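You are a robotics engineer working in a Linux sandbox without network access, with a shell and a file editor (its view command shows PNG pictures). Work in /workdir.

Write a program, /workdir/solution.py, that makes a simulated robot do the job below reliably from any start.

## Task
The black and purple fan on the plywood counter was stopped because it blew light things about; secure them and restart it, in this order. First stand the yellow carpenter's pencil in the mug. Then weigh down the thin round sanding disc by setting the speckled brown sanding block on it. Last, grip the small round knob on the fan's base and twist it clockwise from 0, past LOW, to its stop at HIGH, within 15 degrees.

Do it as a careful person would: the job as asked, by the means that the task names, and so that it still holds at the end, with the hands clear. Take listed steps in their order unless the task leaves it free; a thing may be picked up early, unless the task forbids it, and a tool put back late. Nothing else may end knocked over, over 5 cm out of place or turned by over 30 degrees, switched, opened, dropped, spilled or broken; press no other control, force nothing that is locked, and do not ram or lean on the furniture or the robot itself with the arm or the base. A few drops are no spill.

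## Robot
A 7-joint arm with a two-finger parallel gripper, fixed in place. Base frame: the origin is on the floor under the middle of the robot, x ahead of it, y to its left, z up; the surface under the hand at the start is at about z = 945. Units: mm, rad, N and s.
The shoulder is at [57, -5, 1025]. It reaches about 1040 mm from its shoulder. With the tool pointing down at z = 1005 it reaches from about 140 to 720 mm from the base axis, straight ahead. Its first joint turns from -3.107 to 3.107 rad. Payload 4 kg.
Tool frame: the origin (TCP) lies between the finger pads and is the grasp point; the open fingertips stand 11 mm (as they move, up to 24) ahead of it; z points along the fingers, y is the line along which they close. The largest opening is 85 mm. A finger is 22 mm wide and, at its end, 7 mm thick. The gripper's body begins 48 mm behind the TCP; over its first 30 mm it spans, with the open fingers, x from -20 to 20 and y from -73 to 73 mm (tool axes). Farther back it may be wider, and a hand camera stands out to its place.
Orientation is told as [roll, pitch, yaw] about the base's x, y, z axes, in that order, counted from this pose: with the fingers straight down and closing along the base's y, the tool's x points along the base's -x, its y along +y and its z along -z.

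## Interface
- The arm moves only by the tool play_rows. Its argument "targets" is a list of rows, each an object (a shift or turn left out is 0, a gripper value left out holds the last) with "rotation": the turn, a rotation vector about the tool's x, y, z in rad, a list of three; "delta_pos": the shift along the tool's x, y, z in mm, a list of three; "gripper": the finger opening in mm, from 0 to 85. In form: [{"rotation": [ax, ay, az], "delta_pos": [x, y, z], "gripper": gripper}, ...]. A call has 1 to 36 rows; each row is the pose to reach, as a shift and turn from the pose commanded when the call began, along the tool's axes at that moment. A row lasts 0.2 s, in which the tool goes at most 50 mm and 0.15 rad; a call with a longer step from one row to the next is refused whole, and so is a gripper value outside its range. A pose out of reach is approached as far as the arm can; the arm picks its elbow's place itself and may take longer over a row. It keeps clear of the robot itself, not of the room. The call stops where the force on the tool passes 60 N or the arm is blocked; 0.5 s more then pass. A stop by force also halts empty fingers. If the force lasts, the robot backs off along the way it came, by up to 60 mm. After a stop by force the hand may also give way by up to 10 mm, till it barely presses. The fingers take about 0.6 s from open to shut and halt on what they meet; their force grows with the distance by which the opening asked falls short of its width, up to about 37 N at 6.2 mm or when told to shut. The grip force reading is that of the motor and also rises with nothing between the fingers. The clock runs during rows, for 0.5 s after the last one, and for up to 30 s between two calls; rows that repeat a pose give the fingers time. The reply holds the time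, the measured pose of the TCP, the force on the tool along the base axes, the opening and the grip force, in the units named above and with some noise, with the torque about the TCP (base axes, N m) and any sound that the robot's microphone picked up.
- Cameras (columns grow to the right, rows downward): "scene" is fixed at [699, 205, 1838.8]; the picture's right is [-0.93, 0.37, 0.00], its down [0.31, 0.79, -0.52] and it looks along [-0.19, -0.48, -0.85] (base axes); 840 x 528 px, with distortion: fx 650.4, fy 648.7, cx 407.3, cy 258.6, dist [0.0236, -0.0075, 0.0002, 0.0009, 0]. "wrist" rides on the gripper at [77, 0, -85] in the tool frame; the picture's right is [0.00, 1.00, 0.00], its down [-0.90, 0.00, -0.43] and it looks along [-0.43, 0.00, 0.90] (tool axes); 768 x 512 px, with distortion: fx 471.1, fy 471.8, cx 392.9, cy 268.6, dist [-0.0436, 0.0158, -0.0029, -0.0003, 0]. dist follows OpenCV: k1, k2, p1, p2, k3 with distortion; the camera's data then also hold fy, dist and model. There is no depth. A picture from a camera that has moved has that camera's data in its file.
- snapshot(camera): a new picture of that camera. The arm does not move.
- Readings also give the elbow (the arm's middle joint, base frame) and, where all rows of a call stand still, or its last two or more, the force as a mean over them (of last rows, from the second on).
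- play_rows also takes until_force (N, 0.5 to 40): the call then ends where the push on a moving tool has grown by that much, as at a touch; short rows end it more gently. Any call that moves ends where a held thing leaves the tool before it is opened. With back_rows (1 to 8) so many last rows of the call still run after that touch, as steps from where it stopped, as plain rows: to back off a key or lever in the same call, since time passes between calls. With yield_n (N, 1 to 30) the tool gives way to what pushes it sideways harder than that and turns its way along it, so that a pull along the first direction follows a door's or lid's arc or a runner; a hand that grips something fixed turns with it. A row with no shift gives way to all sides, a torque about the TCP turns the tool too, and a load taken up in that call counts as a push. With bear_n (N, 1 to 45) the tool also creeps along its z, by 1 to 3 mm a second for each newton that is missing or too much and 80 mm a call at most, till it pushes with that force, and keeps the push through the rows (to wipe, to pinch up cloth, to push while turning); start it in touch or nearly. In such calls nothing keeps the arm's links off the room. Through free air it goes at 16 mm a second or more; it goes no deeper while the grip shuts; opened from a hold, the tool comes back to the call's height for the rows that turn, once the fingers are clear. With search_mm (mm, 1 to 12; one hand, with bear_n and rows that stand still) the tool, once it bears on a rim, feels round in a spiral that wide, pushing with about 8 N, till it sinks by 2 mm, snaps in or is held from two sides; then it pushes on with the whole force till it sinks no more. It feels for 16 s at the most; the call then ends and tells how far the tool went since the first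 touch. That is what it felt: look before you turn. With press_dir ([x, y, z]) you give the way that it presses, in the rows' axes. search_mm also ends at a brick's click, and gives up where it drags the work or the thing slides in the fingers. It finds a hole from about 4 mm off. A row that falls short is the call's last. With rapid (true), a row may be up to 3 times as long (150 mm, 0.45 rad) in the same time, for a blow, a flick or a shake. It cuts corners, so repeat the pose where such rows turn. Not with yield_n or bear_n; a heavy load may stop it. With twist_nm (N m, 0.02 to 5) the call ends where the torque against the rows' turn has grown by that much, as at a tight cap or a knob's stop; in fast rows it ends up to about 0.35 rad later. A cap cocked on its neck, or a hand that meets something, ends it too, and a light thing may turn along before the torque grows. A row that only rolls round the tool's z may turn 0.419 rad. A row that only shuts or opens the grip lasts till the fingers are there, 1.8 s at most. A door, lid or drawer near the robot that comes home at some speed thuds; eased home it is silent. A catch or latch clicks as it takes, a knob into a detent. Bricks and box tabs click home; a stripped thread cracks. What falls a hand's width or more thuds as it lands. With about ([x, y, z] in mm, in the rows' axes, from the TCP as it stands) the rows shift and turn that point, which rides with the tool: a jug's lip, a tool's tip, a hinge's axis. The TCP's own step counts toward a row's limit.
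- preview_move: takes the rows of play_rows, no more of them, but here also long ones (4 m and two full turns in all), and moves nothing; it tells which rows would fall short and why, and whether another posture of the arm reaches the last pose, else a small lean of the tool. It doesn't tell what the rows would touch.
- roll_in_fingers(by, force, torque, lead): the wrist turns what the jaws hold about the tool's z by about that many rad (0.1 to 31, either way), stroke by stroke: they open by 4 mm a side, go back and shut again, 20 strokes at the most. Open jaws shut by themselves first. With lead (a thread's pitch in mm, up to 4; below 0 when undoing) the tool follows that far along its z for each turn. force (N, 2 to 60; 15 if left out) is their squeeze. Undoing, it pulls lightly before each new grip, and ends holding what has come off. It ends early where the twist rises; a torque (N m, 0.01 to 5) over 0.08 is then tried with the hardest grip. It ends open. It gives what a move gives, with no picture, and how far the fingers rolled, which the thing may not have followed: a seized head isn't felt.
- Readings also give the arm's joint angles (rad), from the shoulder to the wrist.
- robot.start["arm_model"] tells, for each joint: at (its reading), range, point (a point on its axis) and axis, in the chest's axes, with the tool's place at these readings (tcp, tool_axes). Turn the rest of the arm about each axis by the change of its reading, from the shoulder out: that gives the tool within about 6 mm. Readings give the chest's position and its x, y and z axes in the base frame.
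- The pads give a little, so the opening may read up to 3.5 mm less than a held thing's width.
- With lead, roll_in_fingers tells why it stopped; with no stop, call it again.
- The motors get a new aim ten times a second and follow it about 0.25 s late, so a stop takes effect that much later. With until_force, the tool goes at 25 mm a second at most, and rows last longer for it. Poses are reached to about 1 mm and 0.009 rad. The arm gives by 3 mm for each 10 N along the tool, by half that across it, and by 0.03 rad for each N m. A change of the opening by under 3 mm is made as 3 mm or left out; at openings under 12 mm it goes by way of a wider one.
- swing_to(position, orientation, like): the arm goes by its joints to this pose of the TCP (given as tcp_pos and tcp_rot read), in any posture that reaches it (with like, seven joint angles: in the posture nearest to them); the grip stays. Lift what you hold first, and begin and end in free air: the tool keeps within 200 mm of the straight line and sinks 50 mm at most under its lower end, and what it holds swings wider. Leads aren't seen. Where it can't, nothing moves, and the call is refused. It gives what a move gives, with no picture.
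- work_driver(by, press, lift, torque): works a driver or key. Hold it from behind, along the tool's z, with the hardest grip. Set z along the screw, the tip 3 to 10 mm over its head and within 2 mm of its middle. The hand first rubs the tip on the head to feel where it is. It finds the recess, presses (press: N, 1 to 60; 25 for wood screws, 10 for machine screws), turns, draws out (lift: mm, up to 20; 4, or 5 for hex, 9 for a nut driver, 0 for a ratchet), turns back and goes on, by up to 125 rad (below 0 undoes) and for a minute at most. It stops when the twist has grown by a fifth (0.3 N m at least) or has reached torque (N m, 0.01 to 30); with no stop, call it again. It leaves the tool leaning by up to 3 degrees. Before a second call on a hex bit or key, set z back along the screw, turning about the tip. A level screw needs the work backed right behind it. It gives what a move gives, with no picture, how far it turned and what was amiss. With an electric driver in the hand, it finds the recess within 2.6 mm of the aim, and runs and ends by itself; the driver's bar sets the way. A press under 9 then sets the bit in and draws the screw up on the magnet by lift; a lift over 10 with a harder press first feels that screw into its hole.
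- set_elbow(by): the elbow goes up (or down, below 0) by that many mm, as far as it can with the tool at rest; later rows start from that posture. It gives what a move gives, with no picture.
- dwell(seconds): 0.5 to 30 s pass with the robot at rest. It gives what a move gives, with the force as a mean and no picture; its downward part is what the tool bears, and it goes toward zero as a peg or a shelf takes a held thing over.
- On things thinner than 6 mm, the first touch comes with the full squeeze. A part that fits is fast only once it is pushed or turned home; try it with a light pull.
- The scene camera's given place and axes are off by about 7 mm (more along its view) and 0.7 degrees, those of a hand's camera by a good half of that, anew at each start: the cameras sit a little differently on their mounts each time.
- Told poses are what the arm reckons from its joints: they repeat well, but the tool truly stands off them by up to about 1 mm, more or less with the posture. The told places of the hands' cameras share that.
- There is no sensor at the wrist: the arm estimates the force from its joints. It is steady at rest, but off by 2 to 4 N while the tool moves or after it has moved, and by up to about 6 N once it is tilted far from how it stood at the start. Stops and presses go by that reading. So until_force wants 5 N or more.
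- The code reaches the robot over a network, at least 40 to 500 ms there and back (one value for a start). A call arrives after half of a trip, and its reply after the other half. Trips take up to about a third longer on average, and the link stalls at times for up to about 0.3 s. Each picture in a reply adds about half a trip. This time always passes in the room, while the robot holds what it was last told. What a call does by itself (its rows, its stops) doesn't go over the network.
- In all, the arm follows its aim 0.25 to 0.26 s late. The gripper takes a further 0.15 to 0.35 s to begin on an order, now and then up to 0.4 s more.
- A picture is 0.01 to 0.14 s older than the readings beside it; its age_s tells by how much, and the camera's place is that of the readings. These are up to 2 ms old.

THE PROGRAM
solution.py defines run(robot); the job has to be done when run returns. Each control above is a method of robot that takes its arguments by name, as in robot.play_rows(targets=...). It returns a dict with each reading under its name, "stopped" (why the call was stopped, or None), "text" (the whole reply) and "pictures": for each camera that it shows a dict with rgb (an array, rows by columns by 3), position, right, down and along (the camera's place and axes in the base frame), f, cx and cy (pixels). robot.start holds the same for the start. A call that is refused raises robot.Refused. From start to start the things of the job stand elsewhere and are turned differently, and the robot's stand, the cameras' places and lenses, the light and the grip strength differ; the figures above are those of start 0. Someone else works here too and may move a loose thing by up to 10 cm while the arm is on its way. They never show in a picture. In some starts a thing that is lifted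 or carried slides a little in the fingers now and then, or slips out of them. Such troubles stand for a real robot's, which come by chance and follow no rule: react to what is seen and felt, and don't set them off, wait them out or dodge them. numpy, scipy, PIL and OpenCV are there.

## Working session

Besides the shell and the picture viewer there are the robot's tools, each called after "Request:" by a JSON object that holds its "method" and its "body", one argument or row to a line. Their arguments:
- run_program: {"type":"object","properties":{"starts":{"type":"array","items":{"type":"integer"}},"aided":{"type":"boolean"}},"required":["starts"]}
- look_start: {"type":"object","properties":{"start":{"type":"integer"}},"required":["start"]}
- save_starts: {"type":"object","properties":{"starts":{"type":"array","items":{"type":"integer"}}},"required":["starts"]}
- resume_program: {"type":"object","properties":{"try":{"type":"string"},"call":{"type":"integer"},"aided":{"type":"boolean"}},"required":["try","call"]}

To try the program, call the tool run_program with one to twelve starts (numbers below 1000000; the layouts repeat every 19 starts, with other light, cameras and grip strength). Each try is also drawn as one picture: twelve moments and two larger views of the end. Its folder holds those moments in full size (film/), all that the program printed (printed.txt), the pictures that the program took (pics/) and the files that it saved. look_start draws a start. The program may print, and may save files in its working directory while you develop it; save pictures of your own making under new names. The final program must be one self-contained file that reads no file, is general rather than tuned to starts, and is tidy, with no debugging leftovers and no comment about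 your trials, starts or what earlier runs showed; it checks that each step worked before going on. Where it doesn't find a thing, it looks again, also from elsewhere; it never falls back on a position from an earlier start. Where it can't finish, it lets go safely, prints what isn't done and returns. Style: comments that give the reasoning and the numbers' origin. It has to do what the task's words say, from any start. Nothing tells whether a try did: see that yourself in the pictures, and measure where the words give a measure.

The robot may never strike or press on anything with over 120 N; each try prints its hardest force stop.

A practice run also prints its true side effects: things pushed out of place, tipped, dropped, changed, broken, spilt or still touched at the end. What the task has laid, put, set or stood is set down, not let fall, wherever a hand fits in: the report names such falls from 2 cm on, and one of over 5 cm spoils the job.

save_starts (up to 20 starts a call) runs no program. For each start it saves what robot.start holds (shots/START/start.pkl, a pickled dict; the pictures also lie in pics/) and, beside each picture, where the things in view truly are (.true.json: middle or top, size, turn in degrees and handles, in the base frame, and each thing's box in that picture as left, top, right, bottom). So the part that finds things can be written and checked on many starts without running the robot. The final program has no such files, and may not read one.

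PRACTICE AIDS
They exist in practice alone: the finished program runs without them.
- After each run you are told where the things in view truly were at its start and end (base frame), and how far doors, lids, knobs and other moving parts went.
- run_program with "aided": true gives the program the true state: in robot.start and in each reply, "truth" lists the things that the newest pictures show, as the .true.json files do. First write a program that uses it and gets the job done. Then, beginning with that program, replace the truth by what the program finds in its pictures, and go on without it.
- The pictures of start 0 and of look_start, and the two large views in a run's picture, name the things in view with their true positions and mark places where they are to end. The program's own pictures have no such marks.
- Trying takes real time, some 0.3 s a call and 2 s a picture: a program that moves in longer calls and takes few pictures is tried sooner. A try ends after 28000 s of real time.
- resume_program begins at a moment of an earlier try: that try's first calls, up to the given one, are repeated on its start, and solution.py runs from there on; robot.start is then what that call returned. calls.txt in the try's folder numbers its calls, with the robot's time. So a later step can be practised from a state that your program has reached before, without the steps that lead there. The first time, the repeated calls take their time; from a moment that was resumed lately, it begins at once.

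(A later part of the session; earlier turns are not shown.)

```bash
    def pencil_grasp(self, spot, end, lean, opening):
        """Pinch the pencil near one end, with the fingers leaning toward the other.

        Tipping the hand back then lets the pencil hang. The lower corner of the
        22 mm wide fingertips is 1 mm above the counter.
        """
        azimuth = spot.yaw + end
        R = tool_axes(azimuth, lean)
        corner = spot.at - (PENCIL[0] / 2 - PINCH) * heading(azimuth) + UP
        grasp = Pose(corner - R @ [-11, 0, fingertip(PENCIL[1])], R)
        near = raised(grasp, 12)
        return Way([raised(backed(near, 45), 35), near, grasp], hand_balls(opening),
                   abs(lean - deg(42)) * 3 + (36 - opening) / 20, (end, lean, opening))

    def pick_pencil(self):
        arm = self.arm
        self.inspect("pencil")
        hows = grid((0, np.pi), deg([15, 25, 33, 42, 50]), (36, 27))
        way = self.plan.take([self.pencil_grasp(self.spots["pencil"], *how) for how in hows], least=2)
        if way is None:
            raise Unfinished("there is no room to grasp the pencil")
        _, lean, opening = way.how
        arm.grip(opening)
        way = self.close_in("pencil", way, self.pencil_grasp)
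        if way is None:
            return False
        above, near, grasp = way.poses
        if arm.move(near, step=5, until_force=BUMP) and self.is_at("pencil", 8, share=0.6):
            # The pencil is only 7 mm thick: feel for the counter, and grip 2 mm above it.
            arm.move(raised(grasp, -6), step=1.5, until_force=TOUCH)
            height = arm.pose.p[2] - grasp.p[2]
            arm.ease(8)
            if height < 4 and arm.move(raised(grasp, height + 2), step=3) and 5 < arm.grip(0) < 20:
                self.carried, self.origin = "pencil", way
                self.take_hold(Hold([-11, 0, fingertip(PENCIL[1])] + 2.5 * pad_direction(lean - np.pi / 2),
                                    lean, PENCIL[0] - PINCH))
                return arm.move(raised(grasp, 70), step=10) or True
            arm.grip(opening)
        arm.move(above, step=10)
        return False

    def take_hold(self, hold):
        self.hold = hold
        along = np.arange(hold.length - PENCIL[0] - PENCIL_POINT, hold.length + PENCIL_POINT, 12)
        self.arm.load = np.c_[hold.pinch + np.outer(along, pad_direction(hold.angle)), np.full(len(along), 8)]

    def pencil_pose(self, R, height):
        """The pose that puts the yellow part's lower end at this height in the mug.

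        That end passes the rim in the middle; lower down, the slanting pencil is centred as a whole.
        """
        along = R @ pad_direction(self.hold.angle)
        aside = (along / -along[2] + UP) * max(0, MUG_HEIGHT - height) / 2
        return Pose(self.spots["mug"].at + height * UP + aside - R @ self.hold.pinch - self.hold.length * along, R)

    def pencil_drop(self, azimuth, slant):
        """Slanted so that it sinks against the rim away from the hand, and from the next step."""
        R = tool_axes(azimuth, self.hold.angle + slant - np.pi / 2)
        top = Spot(self.spots["mug"].at - 60 * heading(azimuth), 0)
        in_the_way = sum(max(0, 1 - apart(top, self.spots[name]) / 220) for name in ("block", "disc"))
        poses = [self.pencil_pose(R, height) for height in (MUG_HEIGHT + 55, MUG_HEIGHT, MUG_FLOOR)]
        return Way([*poses, backed(poses[-1], 90)], hand_balls(36), abs(slant - deg(10)) * 3 + 2 * in_the_way)

    def insert_pencil(self):
        """Lower the held pencil into the mug; let go only if it stands on the bottom."""
        arm = self.arm
        for _ in range(4):
            way = self.plan.take([self.pencil_drop(*how) for how in deg(grid(range(0, 360, 15), (10, 18)))], least=1)
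            if way is None:
                return False
            planned = self.hold
            self.take_hold(find_held_pencil(*self.eyes.wrist(hide=False), planned, arm.opening) or planned)
            if abs(self.hold.angle - planned.angle) < deg(10):
                break
        R = way.poses[0].R
        above = self.pencil_pose(R, MUG_HEIGHT + 55)
        arm.move(above, step=10)
        # With the end just inside the rim, the camera sees half of the mug.
        if (arm.move(self.pencil_pose(R, MUG_HEIGHT + PENCIL_POINT + 5), step=5, until_force=TOUCH)
                and arm.move(self.pencil_pose(R, MUG_HEIGHT - 15), step=4, until_force=TOUCH)
                and self.is_at("mug", 18, share=0.3)):
            bottom = self.pencil_pose(R, MUG_FLOOR)
            # Point down it bears 22 mm early; the rim would stop it 87 mm early.
            if arm.touch(raised(bottom, -15), TOUCH) and arm.pose.p[2] - bottom.p[2] < 45:
                arm.grip(36)
                self.plan.pencil_lean = bearing(-R @ pad_direction(self.hold.angle))
                arm.move(backed(arm.aim, 90), step=12)
                arm.grip(85)
                return True
        arm.move(above, step=10)
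        return False

    def stand_pencil(self):
        if self.pick_pencil():
            for _ in range(3):
                if self.insert_pencil():
                    return
                self.inspect("mug")
            self.put_back()

    # ------------------------------------------------------------ the block

    def block_lies(self):
        picture = self.inspect("disc")
        block = find("block", picture, self.spots["disc"].at, 100)
        if block:
            self.spots["block"] = block
        return block is not None and apart(block, self.spots["disc"]) < 25

    def block_pose(self, at, azimuth, lean, shift):
        """Across the block's width, shift mm ahead of its middle, the fingertips 5 mm above its foot."""
        height = 5 + fingertip(BLOCK[1]) * np.cos(lean) + 11 * np.sin(lean)
        return Pose(at + height * UP + (shift - 5 * np.sin(lean)) * heading(azimuth), tool_axes(azimuth, lean))

    def block_balls(self, lean, shift):
        pose = self.block_pose(np.zeros(3), 0.0, lean, shift)
        return np.c_[(grid((-40, 0, 40), (-16, 16), [15]) - pose.p) @ pose.R, np.full(6, 20)]

    def block_grasp(self, spot, end, lean, shift):
        grasp = self.block_pose(spot.at, spot.yaw + end, lean, shift)
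        return Way([raised(backed(grasp, 70), 40), raised(backed(grasp, 35), 20), raised(grasp, 60), grasp],
                   hand_balls(85), abs(lean - deg(45)) + abs(shift) / 40, (end, lean, shift))

    def block_drop(self, at, azimuth, lean, shift, cost=0.0):
        down = self.block_pose(at, azimuth, lean, shift)
        return Way([raised(down, 50), raised(down, 25), raised(backed(down, 50), 30), down],
                   np.vstack([hand_balls(85), self.block_balls(lean, shift)]), cost)

    def drops_on_disc(self, lean, shift):
        """In the disc's middle; else 14 mm off it, away from the mug or toward the robot."""
        at = self.spots["disc"].at + DISC_THICKNESS * UP
        toward = self.plan.radial(at)
        offsets = [np.zeros(3), 14 * heading(bearing(at - self.spots["mug"].at)), -14 * heading(toward)]
        return [self.block_drop(at + offset, toward + swivel, lean, shift, np.linalg.norm(offset) / 10)
                for swivel in deg(np.arange(-105, 106, 15)) for offset in offsets]

    def drops_at(self, spot, lean, shift):
        return [self.block_drop(spot.at, spot.yaw + end, lean, shift) for end in (0, np.pi)]

    def block_grasps(self, spot, drops):
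        """The ways to grasp the block at the spot after which one of the drops can follow."""
        ways = []
        for how in grid(deg([0, 15, 25, 32, 38, 45, 53]), (0, 15, 30, -15, -30)):
            grasps = self.plan.rank([self.block_grasp(spot, end, *how) for end in (0, np.pi)], ignore=["block"])
            ends = grasps and self.plan.rank(drops(*how), ignore=["block"])
            if ends:
                ways += [way._replace(cost=way.cost + ends[0][0]) for _, way, _ in grasps]
        return ways

    def plan_block(self):
        """Grasps, and the drops that follow them: on the disc if that can be done in one go.

        A far disc needs a leaning hand, for which there may be no room at the
        block. The block is then first turned and shifted for a better grasp.
        """
        spot = self.spots["block"]
        ways = self.block_grasps(spot, self.drops_on_disc)
        if ways:
            return ways, self.drops_on_disc
        toward = heading(bearing(self.spots["disc"].at - spot.at))
        for shift, swivel in grid((40, 0, 80), deg([45, -45, 70, -70, 20, -20, 0])):
            rest = Spot(spot.at + shift * toward, self.plan.radial(spot.at) + swivel)
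            drops = functools.partial(self.drops_at, rest)
            ways = self.block_grasps(spot, drops)
            if ways and self.block_grasps(rest, self.drops_on_disc):
                return ways, drops
        raise Unfinished("there is no room to grasp the block")

    def pick_block(self, ways):
        arm = self.arm
        way = self.plan.take(ways, ignore=["block"])
        way = way and self.close_in("block", way, self.block_grasp)
        if way is None:
            return False
        grasp = way.poses[-1]
        if arm.move(grasp, step=5, until_force=BUMP) and self.is_at("block", 10, share=0.4):
            if abs(arm.grip(0) - BLOCK[1]) < 5:
                self.carried, self.origin = "block", way
                arm.load = self.block_balls(*way.how[1:])
                del self.spots["block"]
                return arm.move(raised(grasp, 60), step=10) or True
            arm.grip(85)
        arm.move(way.poses[0], step=10)
        return False

    def set_block(self, drops):
        """Lower the held block till it bears, unless the disc is no longer under it."""
        arm = self.arm
        way = self.plan.take(drops(*self.origin.how[1:]))
        if way is None:
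            return False
        above, low, clear, down = way.poses
        arm.move(low, step=5, until_force=BUMP)
        # The disc shows on both sides of the block. 14 N also level a block that has tipped in the grip.
        if ((drops != self.drops_on_disc or self.is_at("disc", 10, share=0.2))
                and arm.touch(raised(down, -12), 14.0) and arm.pose.p[2] - down.p[2] < 20):
            arm.grip(85)
            arm.move(clear, step=12)
            self.spots["block"] = Spot(np.append(down.p[:2], COUNTER), bearing(down.R[:, 0]))
            return True
        arm.move(above, step=10)
        return False

    def weigh_disc(self):
        self.inspect("block")
        ways, drops = self.plan_block()
        if self.pick_block(ways):
            for _ in range(2):
                if self.set_block(drops):
                    return
                self.inspect("disc")
            self.put_back()

    # ------------------------------------------------------------ the knob

    def see_pointer(self, picture):
        """Read the knob. Its pointer also places the fan better than the base's rounded edges do."""
        fan = self.spots["fan"]
        pointer = find_pointer(picture, fan)
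        if pointer:
            self.spots["fan"], self.pointer = Spot(pointer.at, fan.yaw), pointer.yaw - fan.yaw
        return pointer is not None

    def knob_is_high(self):
        return self.pointer is not None and self.pointer - POINTER_AT_HIGH < deg(5)

    def knob_pose(self, swivel, lean):
        """The head overhangs the knob, so the hand comes from the front, nearly level."""
        fan = self.spots["fan"]
        R = tool_axes(fan.yaw + swivel, lean)
        return Pose(fan.at + KNOB_WAIST * UP - 12 * R[:, 2], R)

    def knob_stroke(self, first, span, lean):
        """A swing of the hand round the knob, as wide as the fan's yoke and the other things allow."""
        arc = [self.knob_pose(swivel, lean) for swivel in np.linspace(first, first - span, 5)]
        return Way([raised(backed(arc[2], 130), 70), raised(backed(arc[0], 65), 10), *arc, backed(arc[-1], 65)],
                   hand_balls(50), (deg(44) - span) * 2 + abs(2 * first - span) + abs(lean - deg(75)) * 3,
                   (first, span, lean))

    def turn_knob(self):
        arm = self.arm
        self.see_pointer(self.inspect("fan"))
        hows = deg(grid((21, 16, 8, 0, -8), (42, 32, 22, 14), (68, 75, 82)))
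        way = self.plan.take([self.knob_stroke(*how) for how in hows], least=3)
        if way is None:
            raise Unfinished("there is no room to reach the knob")
        first, span, lean = way.how

        def look():
            return self.see_pointer(self.eyes.wrist(hide=False)[0])

        arm.grip(50)
        if look() and arm.move(self.knob_stroke(*way.how).poses[1], step=10, until_force=BUMP):
            for _ in range(int(deg(120) / span) + 4):
                if not look() or self.knob_is_high():
                    break
                if not arm.move(self.knob_pose(first, lean), step=6, until_force=BUMP) or not look():
                    break
                # The fan slides easily, so the last stroke goes only 2 degrees past the stop.
                stroke = min(span, self.pointer - POINTER_AT_HIGH + deg(2))
                if abs(arm.grip(0) - 28) < 6:
                    arm.move(self.knob_pose(first - stroke, lean), step=10, twist_nm=0.9)
                arm.grip(50)
            arm.move(raised(backed(arm.aim, 65), 10), step=10)
        arm.move(way.poses[0], step=15)


def run(robot):
    job = Job(robot)
    steps = [("stand the pencil in the mug", job.pencil_stands, job.stand_pencil),
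             ("set the block on the disc", job.block_lies, job.weigh_disc),
             ("turn the knob to HIGH", job.knob_is_high, job.turn_knob)]
    try:
        job.look_around()
        while steps:
            job.insist(*steps[0][1:])
            steps.pop(0)
    except (Unfinished, robot.Refused) as reason:
        print(f"Stopped: {reason}. Not done: {'; '.join(step[0] for step in steps)}.")
    job.withdraw()
E
cat > dev/wrap.py <<'E'


# ---- development logging
import pickle as _pk, traceback as _tb, builtins as _bi, time as _tm
_inner = run
_lines = []
_depth = [0]
def _f(x):
    if isinstance(x, (np.ndarray, float, np.floating)): return np.array2string(np.asarray(x), precision=2 if np.abs(x).max(initial=0) < 7 else 1, suppress_small=True, max_line_width=200)
    if isinstance(x, Way): return 'Way' + _f(np.array(x.how if x.how is not None else 0.0)) + _f(x.poses[0].p)
    if isinstance(x, Spot): return 'Spot' + _f(np.r_[x.at[:2], np.degrees(x.yaw)])
    if isinstance(x, Hold): return 'Hold' + _f(np.r_[np.degrees(x.angle), x.length])
    if isinstance(x, tuple): return '(' + ' '.join(map(_f, x)) + ')'
    if isinstance(x, (str, bool, np.bool_, int, type(None))): return str(x)
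    return '.'
def print(*a):
    _lines.append('  ' * _depth[0] + ' '.join(map(_f, a)))
    if a and str(a[0]).startswith(('Stopped', 'The ')): _bi.print(*a)
_truth = {}
def _trace(owner, name, head=False):
    f = getattr(owner, name) if owner else globals()[name]
    def g(*a, **k):
        if head: print('>', name, *[x for x in a if isinstance(x, str)]); _depth[0] += 1
        try: r = f(*a, **k)
        except Slipped: print('SLIPPED'); raise
        finally: _depth[0] -= head
        extra = ''
        if name == 'best_fit':
            o = _truth.get('dial' if a[0] == 'fan' else a[0]); r2 = r
            if o:
                c = np.array(o['centre'][:2]) - (19 * heading(deg(o['yaw']))[:2] if a[0] == 'mug' else 0); extra = 'err ' + _f(r[0][:2] - c) + ' true yaw %s z %s' % (o.get('yaw'), o['centre'][2])
            print(' fit', a[0], np.r_[r[0][:2], np.degrees(r[0][2])], float(r[1]), 'shown %.2f' % np.isfinite(outline_steps(a[0], a[1], r[0][None], 1)).mean(), extra)
        elif not head or r is False: print(name, *[x for x in a if isinstance(x, str)], '->', r)
        return r
    setattr(owner, name, g) if owner else globals().__setitem__(name, g)
for _n in 'survey inspect pick_pencil insert_pencil pick_block set_block plan_block turn_knob put_back withdraw'.split(): _trace(Job, _n, True)
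for _n in 'is_at close_in block_lies'.split(): _trace(Job, _n)
for _n in 'best_fit find_pointer find_standing_pencil find_held_pencil camera_error'.split(): _trace(None, _n)
_trace(Planner, 'take')
class _Log:
    def __init__(s, robot): s._r = robot; s.start = robot.start; s.Refused = robot.Refused; s.log = [('start', {}, robot.start)]
    def __getattr__(s, name):
        def call(**kw):
            try: r = getattr(s._r, name)(**kw)
            except s._r.Refused as e:
                print('REFUSED', name, str(e)[:200]); raise
            s.log.append((name, kw, r)); n = len(s.log) - 1
            for o in r.get('truth', []) if r.get('pictures') else []: _truth[o['name'].split()[-1]] = o
            extra = [l[:60] for l in r['text'].split('\n') if l.startswith('heard')]
            if name == 'snapshot': print('#', n, kw['camera'])
            elif r['stopped'] or extra: print('#', n, name, 't', r.get('time'), 'z', r['tcp_pos'][2], str(r['stopped'])[:60], str(extra))
            elif name == 'swing_to': print('#', n, 'swing t', r['time'], np.array(r['joint angles']))
            elif 'gripper' in kw.get('targets', [{}])[0]: print('#', n, 'grip', r['grip_width'], np.array(r['contact_force']))
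            return r
        return call
def run(robot):
    w = _Log(robot)
    try: _inner(w)
    except Exception: print(_tb.format_exc()); _bi.print('CRASH', _tb.format_exc()[-300:])
    for name, kw, r in w.log:
        for p in r.get('pictures', {}).values():
            p['png'] = cv2.imencode('.png', p['rgb'])[1]; p['rgb'] = None
    _pk.dump(w.log, open('log.pkl', 'wb')); open('out.txt', 'w').write('\n'.join(_lines) + '\n')
E
cat > dev/mk.sh <<'E'
cd /workdir; sh dev/build.sh; if [ "$1" = clean ]; then cp dev/S.py solution.py; else cat dev/S.py dev/wrap.py > solution.py; fi; python -m pyflakes dev/S.py 2>&1 | head; python -c "import ast;ast.parse(open('solution.py').read())"; wc -l dev/S.py
E
sh dev/mk.sh
```

```text
python3.13: No module named pyflakes
1202 dev/S.py
```

Request:
{"method": "run_program", "body": {
  "starts": [76,80],
  "aided": true
}}

```text
start 76: the program ran to its end; ended at 444 s after 182 calls; force stops 0; side effects: none; picture: runs/014_start76/film.png
truly, at the start (base frame, mm): carpenter pencil middle [614.0, -264.0, 948.0], turned -11.0 degrees; mug middle [628.0, -141.0, 992.0], turned -81.0 degrees; sanding block middle [472.0, -258.0, 960.0], turned 69.0 degrees; spare sanding disc middle [740.0, -127.0, 946.0], turned -180.0 degrees; jobsite fan speed dial middle [747.0, -539.0, 995.0], turned to 0.0 degrees (shut 0.0, open 120.0)
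truly, at the end (base frame, mm): carpenter pencil middle [637.0, -102.0, 1031.0], turned -121.0 degrees; mug middle [628.0, -141.0, 992.0], turned -81.0 degrees; sanding block middle [740.0, -127.0, 962.0], turned 125.0 degrees; spare sanding disc middle [740.0, -127.0, 946.0], turned 180.0 degrees; jobsite fan speed dial middle [747.0, -539.0, 995.0], turned to 120.0 degrees (shut 0.0, open 120.0)
truly, parts that move: jobsite fan speed dial turns from 0 (shut) to 120 (open) degrees: 0 at the start, 0 to 120 on the way, 120 at the end; jobsite fan rotor turns from 0 (shut) to 360 (open) degrees: 0 at the start, 0 to 217588 on the way, 217588 at the end; jobsite fan head turns from -20 (shut) to 60 (open) degrees: 27 at the start, 27 to 27.2 on the way, 27.2 at the end; jobsite fan battery release catch turns from 0 (shut) to 14 (open) degrees: -0 at the start, -0 to -0 on the way, -0 at the end

start 80: the program ran to its end; ended at 372 s after 154 calls; force stops 0; side effects: none; picture: runs/014_start80/film.png
truly, at the start (base frame, mm): carpenter pencil middle [479.0, -356.0, 948.0], turned 66.0 degrees; mug middle [508.0, -142.0, 992.0], turned 1.0 degrees; sanding block middle [645.0, -170.0, 960.0], turned 172.0 degrees; spare sanding disc middle [861.0, -92.0, 946.0], turned 101.0 degrees; jobsite fan speed dial middle [699.0, -512.0, 995.0], turned to 0.0 degrees (shut 0.0, open 120.0)
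truly, at the end (base frame, mm): carpenter pencil middle [499.0, -123.0, 1020.0], turned 63.0 degrees; mug middle [508.0, -142.0, 992.0], turned 1.0 degrees; sanding block middle [865.0, -91.0, 962.0], turned 174.0 degrees; spare sanding disc middle [861.0, -92.0, 946.0], turned 101.0 degrees; jobsite fan speed dial middle [699.0, -511.0, 995.0], turned to 119.9 degrees (shut 0.0, open 120.0)
truly, parts that move: jobsite fan speed dial turns from 0 (shut) to 120 (open) degrees: 0 at the start, 0 to 119.9 on the way, 119.9 at the end; jobsite fan rotor turns from 0 (shut) to 360 (open) degrees: 0 at the start, 0 to 184871 on the way, 184871 at the end; jobsite fan head turns from -20 (shut) to 60 (open) degrees: 27 at the start, 27 to 27.2 on the way, 27.2 at the end; jobsite fan battery release catch turns from 0 (shut) to 14 (open) degrees: -0 at the start, -0 to -0 on the way, -0 at the end
```

```bash
cd /workdir; wc -l src/*.py; grep -v "swing t\|camera_error\| wrist$" runs/014_start80/out.txt | cut -c1-150
```

```text
  108 src/a_base.py
  324 src/b_vision.py
  218 src/c_arm.py
  110 src/d_plan.py
  442 src/e_job.py
 1202 total
# 1 scene
 fit pencil [ 459.1 -357.5   65.4] 0.77 shown 1.00 err [-19.9  -1.5] true yaw 66.0 z 948.0
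 fit mug [ 473.7 -140.8    0. ] 0.21 shown 1.00 err [-15.4   1.5] true yaw 1.0 z 992.0
 fit block [ 628.2 -166.3  175.8] 0.32 shown 1.00 err [-16.8   3.7] true yaw 172.0 z 960.0
 fit disc [844.6 -89.2   0. ] 0.99 shown 1.00 err [-16.4   2.8] true yaw 101.0 z 946.0
> survey
  take -> Way0.[ 518.2 -143.3 1380. ]
   fit block [ 645.9 -170.1  173.3] 0.43 shown 1.00 err [ 0.92 -0.09] true yaw 172.0 z 960.0
   fit disc [861.8 -89.8   0. ] 0.94 shown 1.00 err [0.79 2.15] true yaw 101.0 z 946.0
   fit fan [ 703.6 -512.7  333.2] 0.61 shown 1.00 err [ 4.64 -0.73] true yaw None z 995.0
   fit pencil [ 669.1 -149.6  171.4] 0.01 shown 1.00 err [190.1 206.4] true yaw 66.0 z 948.0
   fit mug [ 793.2 -736.1    0. ] 0.07 shown 1.00 err [ 304.2 -593.8] true yaw 1.0 z 992.0
  take -> Way0.[ 518.2 -143.3 1380. ]
   fit pencil [ 481.1 -356.8   66.1] 0.84 shown 1.00 err [ 2.14 -0.8 ] true yaw 66.0 z 948.0
   fit mug [ 490.4 -142.5    0. ] 0.33 shown 1.00 err [ 1.41 -0.18] true yaw 1.0 z 992.0
> inspect fan
  take -> Way0.[ 516.3 -418.1 1183.4]
   fit fan [ 699.8 -514.2  333.2] 0.42 shown 1.00 err [ 0.79 -2.23] true yaw None z 995.0
   fit block [ 674.2 -179.8   42.3] 0.03 shown 0.27 err [29.2 -9.8] true yaw 172.0 z 960.0
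   fit mug [ 594.8 -242.5    0. ] 0. shown 0.15 err [ 105.8 -100.2] true yaw 1.0 z 992.0
find_pointer -> Spot[ 701.6 -511.1  392. ]
> inspect block
  take -> Way0.[ 604.  -157.9 1168.9]
   fit block [ 646.1 -168.8  173.1] 0.5 shown 1.00 err [1.12 1.21] true yaw 172.0 z 960.0
   fit mug [ 493.  -142.9    0. ] 0.07 shown 0.50 err [ 3.97 -0.58] true yaw 1.0 z 992.0
> inspect mug
  take -> Way0.[ 449.  -128.8 1168.9]
   fit mug [ 490.3 -141.9    0. ] 0.34 shown 1.00 err [1.28 0.44] true yaw 1.0 z 992.0
   fit block [ 625.1 -155.    80.1] 0.08 shown 0.54 err [-19.9  15. ] true yaw 172.0 z 960.0
find_standing_pencil -> None
> pick_pencil
  > inspect pencil
    take -> Way0.[ 447.8 -328.6 1168.9]
     fit pencil [ 480.3 -354.8   66.1] 1. shown 1.00 err [1.35 1.2 ] true yaw 66.0 z 948.0
     fit block [ 645.6 -167.4  172.1] 0.23 shown 0.57 err [0.58 2.65] true yaw 172.0 z 960.0
     fit mug [ 490.4 -139.1    0. ] 0.04 shown 0.28 err [1.43 3.21] true yaw 1.0 z 992.0
  take -> Way[ 3.1  0.7 36. ][ 513.2 -280.8 1051.6]
  # 15 grip 36.4 [-1.3 -1.5  1.8]
   fit pencil [ 480.1 -354.5   66.1] 0.88 shown 1.00 err [1.05 1.52] true yaw 66.0 z 948.0
  close_in pencil -> Way[ 3.1  0.7 36. ][ 512.9 -280.5 1051.6]
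   fit pencil [ 480.4 -355.    65.4] 0.84 shown 1.00 err [1.38 1.03] true yaw 66.0 z 948.0
  is_at pencil -> True
  # 20 play_rows t 60.9 z 969.1 stopped in row 13: the force on the tool changed by as much  []
  # 23 grip 14.8 [-0.9  0.6  3.2]
> insert_pencil
  take -> Way0.[ 490.1 -142.3 1222.9]
  find_held_pencil -> Hold[ 42.1 124.5]
   fit mug [ 490.1 -143.3    0. ] 0.11 shown 0.50 err [ 1.08 -0.96] true yaw 1.0 z 992.0
  is_at mug -> True
  # 32 play_rows t 90.8 z 1081.8 stopped in row 34: the force on the tool changed by as much  []
  # 34 play_rows t 93.7 z 1081.8 stopped in row 4: the force on the tool changed by as much a []
  # 35 grip 35.6 [-2.6  0.1  0.9]
  # 37 grip 85.2 [-1.6  0.9 -1. ]
> inspect mug
  take -> Way0.[ 448.8 -128.2 1168.9]
   fit mug [ 490.2 -142.     0. ] 0.29 shown 1.00 err [1.19 0.37] true yaw 1.0 z 992.0
   fit block [ 624.5 -166.2  173.7] 0.1 shown 0.52 err [-20.5   3.8] true yaw 172.0 z 960.0
find_standing_pencil -> 1.15
> inspect disc
  take -> Way0.[ 764.7  -79.  1151.2]
   fit disc [861.  -90.7   0. ] 0.98 shown 1.00 err [0.02 1.25] true yaw 101.0 z 946.0
   fit block [ 658.  -173.   172.8] 0.01 shown 0.23 err [13. -3.] true yaw 172.0 z 960.0
   fit mug [ 345.4 -177.6    0. ] 0. shown 0.00 err [-143.6  -35.2] true yaw 1.0 z 992.0
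 fit block [ 852.9 -128.4   28.1] 0. shown 1.00 err [207.9  41.6] true yaw 172.0 z 960.0
block_lies -> False
> inspect block
  take -> Way0.[ 604.2 -156.7 1168.9]
   fit block [ 645.4 -169.8  172.3] 0.49 shown 1.00 err [0.45 0.22] true yaw 172.0 z 960.0
   fit mug [ 493.1 -143.4    0. ] 0.07 shown 0.53 err [ 4.07 -1.09] true yaw 1.0 z 992.0
> plan_block
> pick_block
  take -> Way[ 3.1  0.3 30. ][ 655.9 -171.2 1078. ]
   fit block [ 645.5 -168.4  172.5] 0.47 shown 1.00 err [0.55 1.65] true yaw 172.0 z 960.0
  close_in block -> Way[ 3.1  0.3 30. ][ 656.  -169.7 1078. ]
   fit block [667.1 -78.3 105.2] 0.04 shown 0.38 err [16.1 -1.3] true yaw 177.0 z 960.0
  is_at block -> False
pick_block -> False
> inspect disc
  take -> Way0.[ 764.   -79.8 1151.2]
   fit disc [861.2 -90.5   0. ] 0.99 shown 1.00 err [0.22 1.45] true yaw 101.0 z 946.0
   fit block [667.2 -89.1  95.5] 0.04 shown 0.44 err [ 16.2 -12.1] true yaw 177.0 z 960.0
   fit mug [ 345.4 -177.6    0. ] 0. shown 0.00 err [-143.6  -35.2] true yaw 1.0 z 992.0
 fit block [846.2 -52.2 161.6] 0. shown 1.00 err [195.2  24.8] true yaw 177.0 z 960.0
block_lies -> False
> inspect block
  take -> Way0.[ 603.6 -156.3 1168.9]
   fit block [650.5 -76.4 177.5] 0.45 shown 1.00 err [-0.48  0.56] true yaw 177.0 z 960.0
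   fit mug [ 492.7 -143.2    0. ] 0.06 shown 0.53 err [ 3.74 -0.92] true yaw 1.0 z 992.0
  take -> Way0.[ 524.2  -60.1 1267.4]
   fit block [652.5 -76.2 177. ] 0.34 shown 1.00 err [1.46 0.76] true yaw 177.0 z 960.0
   fit mug [ 489.7 -142.4    0. ] 0.18 shown 0.72 err [ 0.68 -0.09] true yaw 1.0 z 992.0
> plan_block
> pick_block
  take -> Way[ 3.1  0.6 30. ][ 642.7  -75.7 1070.6]
   fit block [650.7 -76.   -2.5] 0.39 shown 1.00 err [-0.32  0.96] true yaw 177.0 z 960.0
  close_in block -> Way[ 3.1  0.6 30. ][ 640.9  -75.6 1070.6]
   fit block [648.  -75.2 176.7] 0.23 shown 0.46 err [-2.98  1.84] true yaw 177.0 z 960.0
  is_at block -> True
  # 61 grip 62. [-1.6 -0.3  2.5]
> set_block
  take -> Way0.[ 888.4  -93.6 1023.2]
   fit disc [995.3 -40.6   0. ] 0. shown 0.75 err [134.3  51.4] true yaw 101.0 z 946.0
  is_at disc -> False
set_block -> False
> inspect disc
  take -> Way0.[ 747.5 -227.2 1151.2]
   fit disc [860.4 -90.2   0. ] 0.98 shown 1.00 err [-0.56  1.79] true yaw 101.0 z 946.0
   fit mug [ 345.4 -177.6    0. ] 0. shown 0.00 err [-143.6  -35.2] true yaw 1.0 z 992.0
> set_block
  take -> Way0.[ 887.6  -93.3 1023.2]
   fit disc [900.7 -78.8   0. ] 0.02 shown 0.53 err [39.7 13.2] true yaw 101.0 z 946.0
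  is_at disc -> False
set_block -> False
> inspect disc
  take -> Way0.[ 746.8 -226.8 1151.2]
   fit disc [860.6 -90.5   0. ] 0.98 shown 1.00 err [-0.36  1.5 ] true yaw 101.0 z 946.0
   fit mug [ 345.4 -177.6    0. ] 0. shown 0.00 err [-143.6  -35.2] true yaw 1.0 z 992.0
> put_back
  take -> Way0.[ 678.   -77.2 1051.2]
  # 76 play_rows t 183.3 z 995.8 stopped in row 26: the force on the tool changed by as much  []
  # 78 play_rows t 186.2 z 996.3 stopped in row 4: the force on the tool changed by as much a []
  # 79 grip 84.8 [-3.  -0.4  1.3]
> inspect disc
  take -> Way0.[ 763.6  -79.5 1151.2]
   fit disc [861. -91.   0.] 0.99 shown 1.00 err [0.04 1.01] true yaw 101.0 z 946.0
   fit block [679.2 -75.2 178.5] 0.04 shown 0.51 err [29.2  1.8] true yaw 178.0 z 960.0
   fit mug [ 345.4 -177.6    0. ] 0. shown 0.00 err [-143.6  -35.2] true yaw 1.0 z 992.0
 fit block [834.8 -49.5 162. ] 0. shown 1.00 err [184.8  27.5] true yaw 178.0 z 960.0
block_lies -> False
> inspect block
  take -> Way0.[ 634.7  -71.8 1168.9]
   fit block [650.9 -76.   -2.4] 0.4 shown 1.00 err [0.86 0.95] true yaw 178.0 z 960.0
   fit mug [ 488.9 -143.3    0. ] 0.02 shown 0.35 err [-0.08 -0.98] true yaw 1.0 z 992.0
> plan_block
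> pick_block
  take -> Way[ 0.   0.6 30. ][ 641.1  -75.6 1070.6]
   fit block [650.1 -74.8  -2.2] 0.4 shown 1.00 err [0.11 2.15] true yaw 178.0 z 960.0
  close_in block -> Way[ 0.   0.6 30. ][ 640.4  -74.5 1070.6]
   fit block [647.6 -75.9 178.1] 0.24 shown 0.46 err [-2.4   1.09] true yaw 178.0 z 960.0
  is_at block -> True
  # 90 grip 62. [-2.1 -0.5  0.8]
> set_block
  take -> Way0.[ 888.2  -94.1 1023.2]
   fit disc [916.6 -49.9   0. ] 0.01 shown 0.60 err [55.6 42.1] true yaw 101.0 z 946.0
  is_at disc -> False
set_block -> False
> inspect disc
  take -> Way0.[ 747.2 -227.5 1151.2]
   fit disc [861.1 -90.5   0. ] 0.97 shown 1.00 err [0.14 1.47] true yaw 101.0 z 946.0
   fit mug [ 345.4 -177.6    0. ] 0. shown 0.00 err [-143.6  -35.2] true yaw 1.0 z 992.0
> set_block
  take -> Way0.[ 888.3  -93.6 1023.2]
   fit disc [877.4 -52.7   0. ] 0.02 shown 0.38 err [16.4 39.3] true yaw 101.0 z 946.0
  is_at disc -> False
set_block -> False
> inspect disc
  # 102 swing_to t 234.3 z 1150.2 the held thing left the tool; the commanded pose is now the  ['heard: thud']
  SLIPPED
  SLIPPED
# 103 grip 85.2 [-1.5  0.   2. ]
> inspect disc
  take -> Way0.[ 764.1  -79.6 1151.2]
   fit disc [861.  -90.4   0. ] 0.99 shown 1.00 err [0.04 1.57] true yaw 101.0 z 946.0
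   fit block [ 722.7 -221.7  171.2] 0.14 shown 0.49 err [3.71 2.26] true yaw 172.0 z 960.0
   fit mug [ 345.4 -177.6    0. ] 0. shown 0.00 err [-143.6  -35.2] true yaw 1.0 z 992.0
 fit block [876.9 -59.9  -9.9] 0. shown 1.00 err [157.9 164.1] true yaw 172.0 z 960.0
block_lies -> False
> inspect block
  take -> Way0.[ 655.8 -196.6 1151.2]
   fit block [ 718.6 -222.5  172. ] 0.48 shown 1.00 err [-0.35  1.5 ] true yaw 172.0 z 960.0
   fit mug [ 608.2 -179.3    0. ] 0.01 shown 0.60 err [119.2 -36.9] true yaw 1.0 z 992.0
> plan_block
> pick_block
  take -> Way[0.   0.66 0.  ][ 672.9 -216.  1066.2]
   fit block [ 718.1 -222.5  172.1] 0.5 shown 1.00 err [-0.87  1.52] true yaw 172.0 z 960.0
  close_in block -> Way[0.   0.66 0.  ][ 672.4 -216.1 1066.2]
   fit block [ 717.2 -222.7  172.5] 0.42 shown 0.65 err [-1.78  1.33] true yaw 172.0 z 960.0
  is_at block -> True
  # 114 grip 62. [-1.8  0.   1.9]
> set_block
  take -> Way0.[ 858.   -90.1 1023.1]
   fit disc [866.4 -88.3   0. ] 0.11 shown 0.20 err [5.38 3.66] true yaw 101.0 z 946.0
  is_at disc -> True
  # 122 grip 85.2 [-2.2 -1.   1.6]
> inspect disc
  take -> Way0.[ 764.   -79.5 1151.2]
   fit disc [858.1 -90.3   0. ] 0.75 shown 1.00 err [-2.89  1.68] true yaw 101.0 z 946.0
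   fit block [867.3 -90.8 172.9] 0.37 shown 1.00 err [2.28 0.21] true yaw 174.0 z 962.0
   fit mug [ 345.4 -177.6    0. ] 0. shown 0.00 err [-143.6  -35.2] true yaw 1.0 z 992.0
 fit block [867.3 -91.2 172.9] 0.38 shown 1.00 err [ 2.31 -0.24] true yaw 174.0 z 962.0
block_lies -> True
> turn_knob
  > inspect fan
    take -> Way0.[ 514.3 -416.5 1183.4]
     fit fan [ 699.4 -514.   332.5] 0.44 shown 1.00 err [ 0.4  -2.05] true yaw None z 995.0
     fit block [ 726.4 -141.1    0. ] 0. shown 0.00 err [-138.6  -50.1] true yaw 174.0 z 962.0
     fit mug [ 584.  -255.5    0. ] 0. shown 0.17 err [  95.  -113.1] true yaw 1.0 z 992.0
  find_pointer -> Spot[ 700.  -511.7  391.1]
  take -> Way[0.37 0.73 1.31][ 578.4 -448.3 1105.8]
  # 130 grip 50.4 [-2.4 -2.2  1.1]
  find_pointer -> Spot[ 699.6 -511.7  393.2]
  find_pointer -> Spot[ 699.4 -510.8  391.8]
  find_pointer -> Spot[ 697.9 -510.6  390.6]
  # 136 grip 27.6 [-3.4 -2.6  0.4]
  # 138 grip 50. [-2.8 -1.8  1.1]
  find_pointer -> Spot[ 698.6 -509.9  350.1]
  find_pointer -> Spot[ 698.  -510.   349.8]
  # 142 grip 27.6 [-3.4 -3.6  0.5]
  # 143 play_rows t 335.8 z 1002. None ['heard: click']
  # 144 grip 50. [-2.7 -3.3  0.5]
  find_pointer -> Spot[ 698.8 -509.   307.4]
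  find_pointer -> Spot[ 698.2 -508.9  307.1]
  # 148 grip 27.6 [-0.7 -3.2 -0.9]
  # 149 play_rows t 355.1 z 1002.5 None ['heard: click']
  # 150 grip 50. [-3.4 -3.2  2.2]
  find_pointer -> Spot[ 699.4 -508.6  271.1]
> withdraw
  take -> Way0.[ 518.2 -143.3 1380. ]
```

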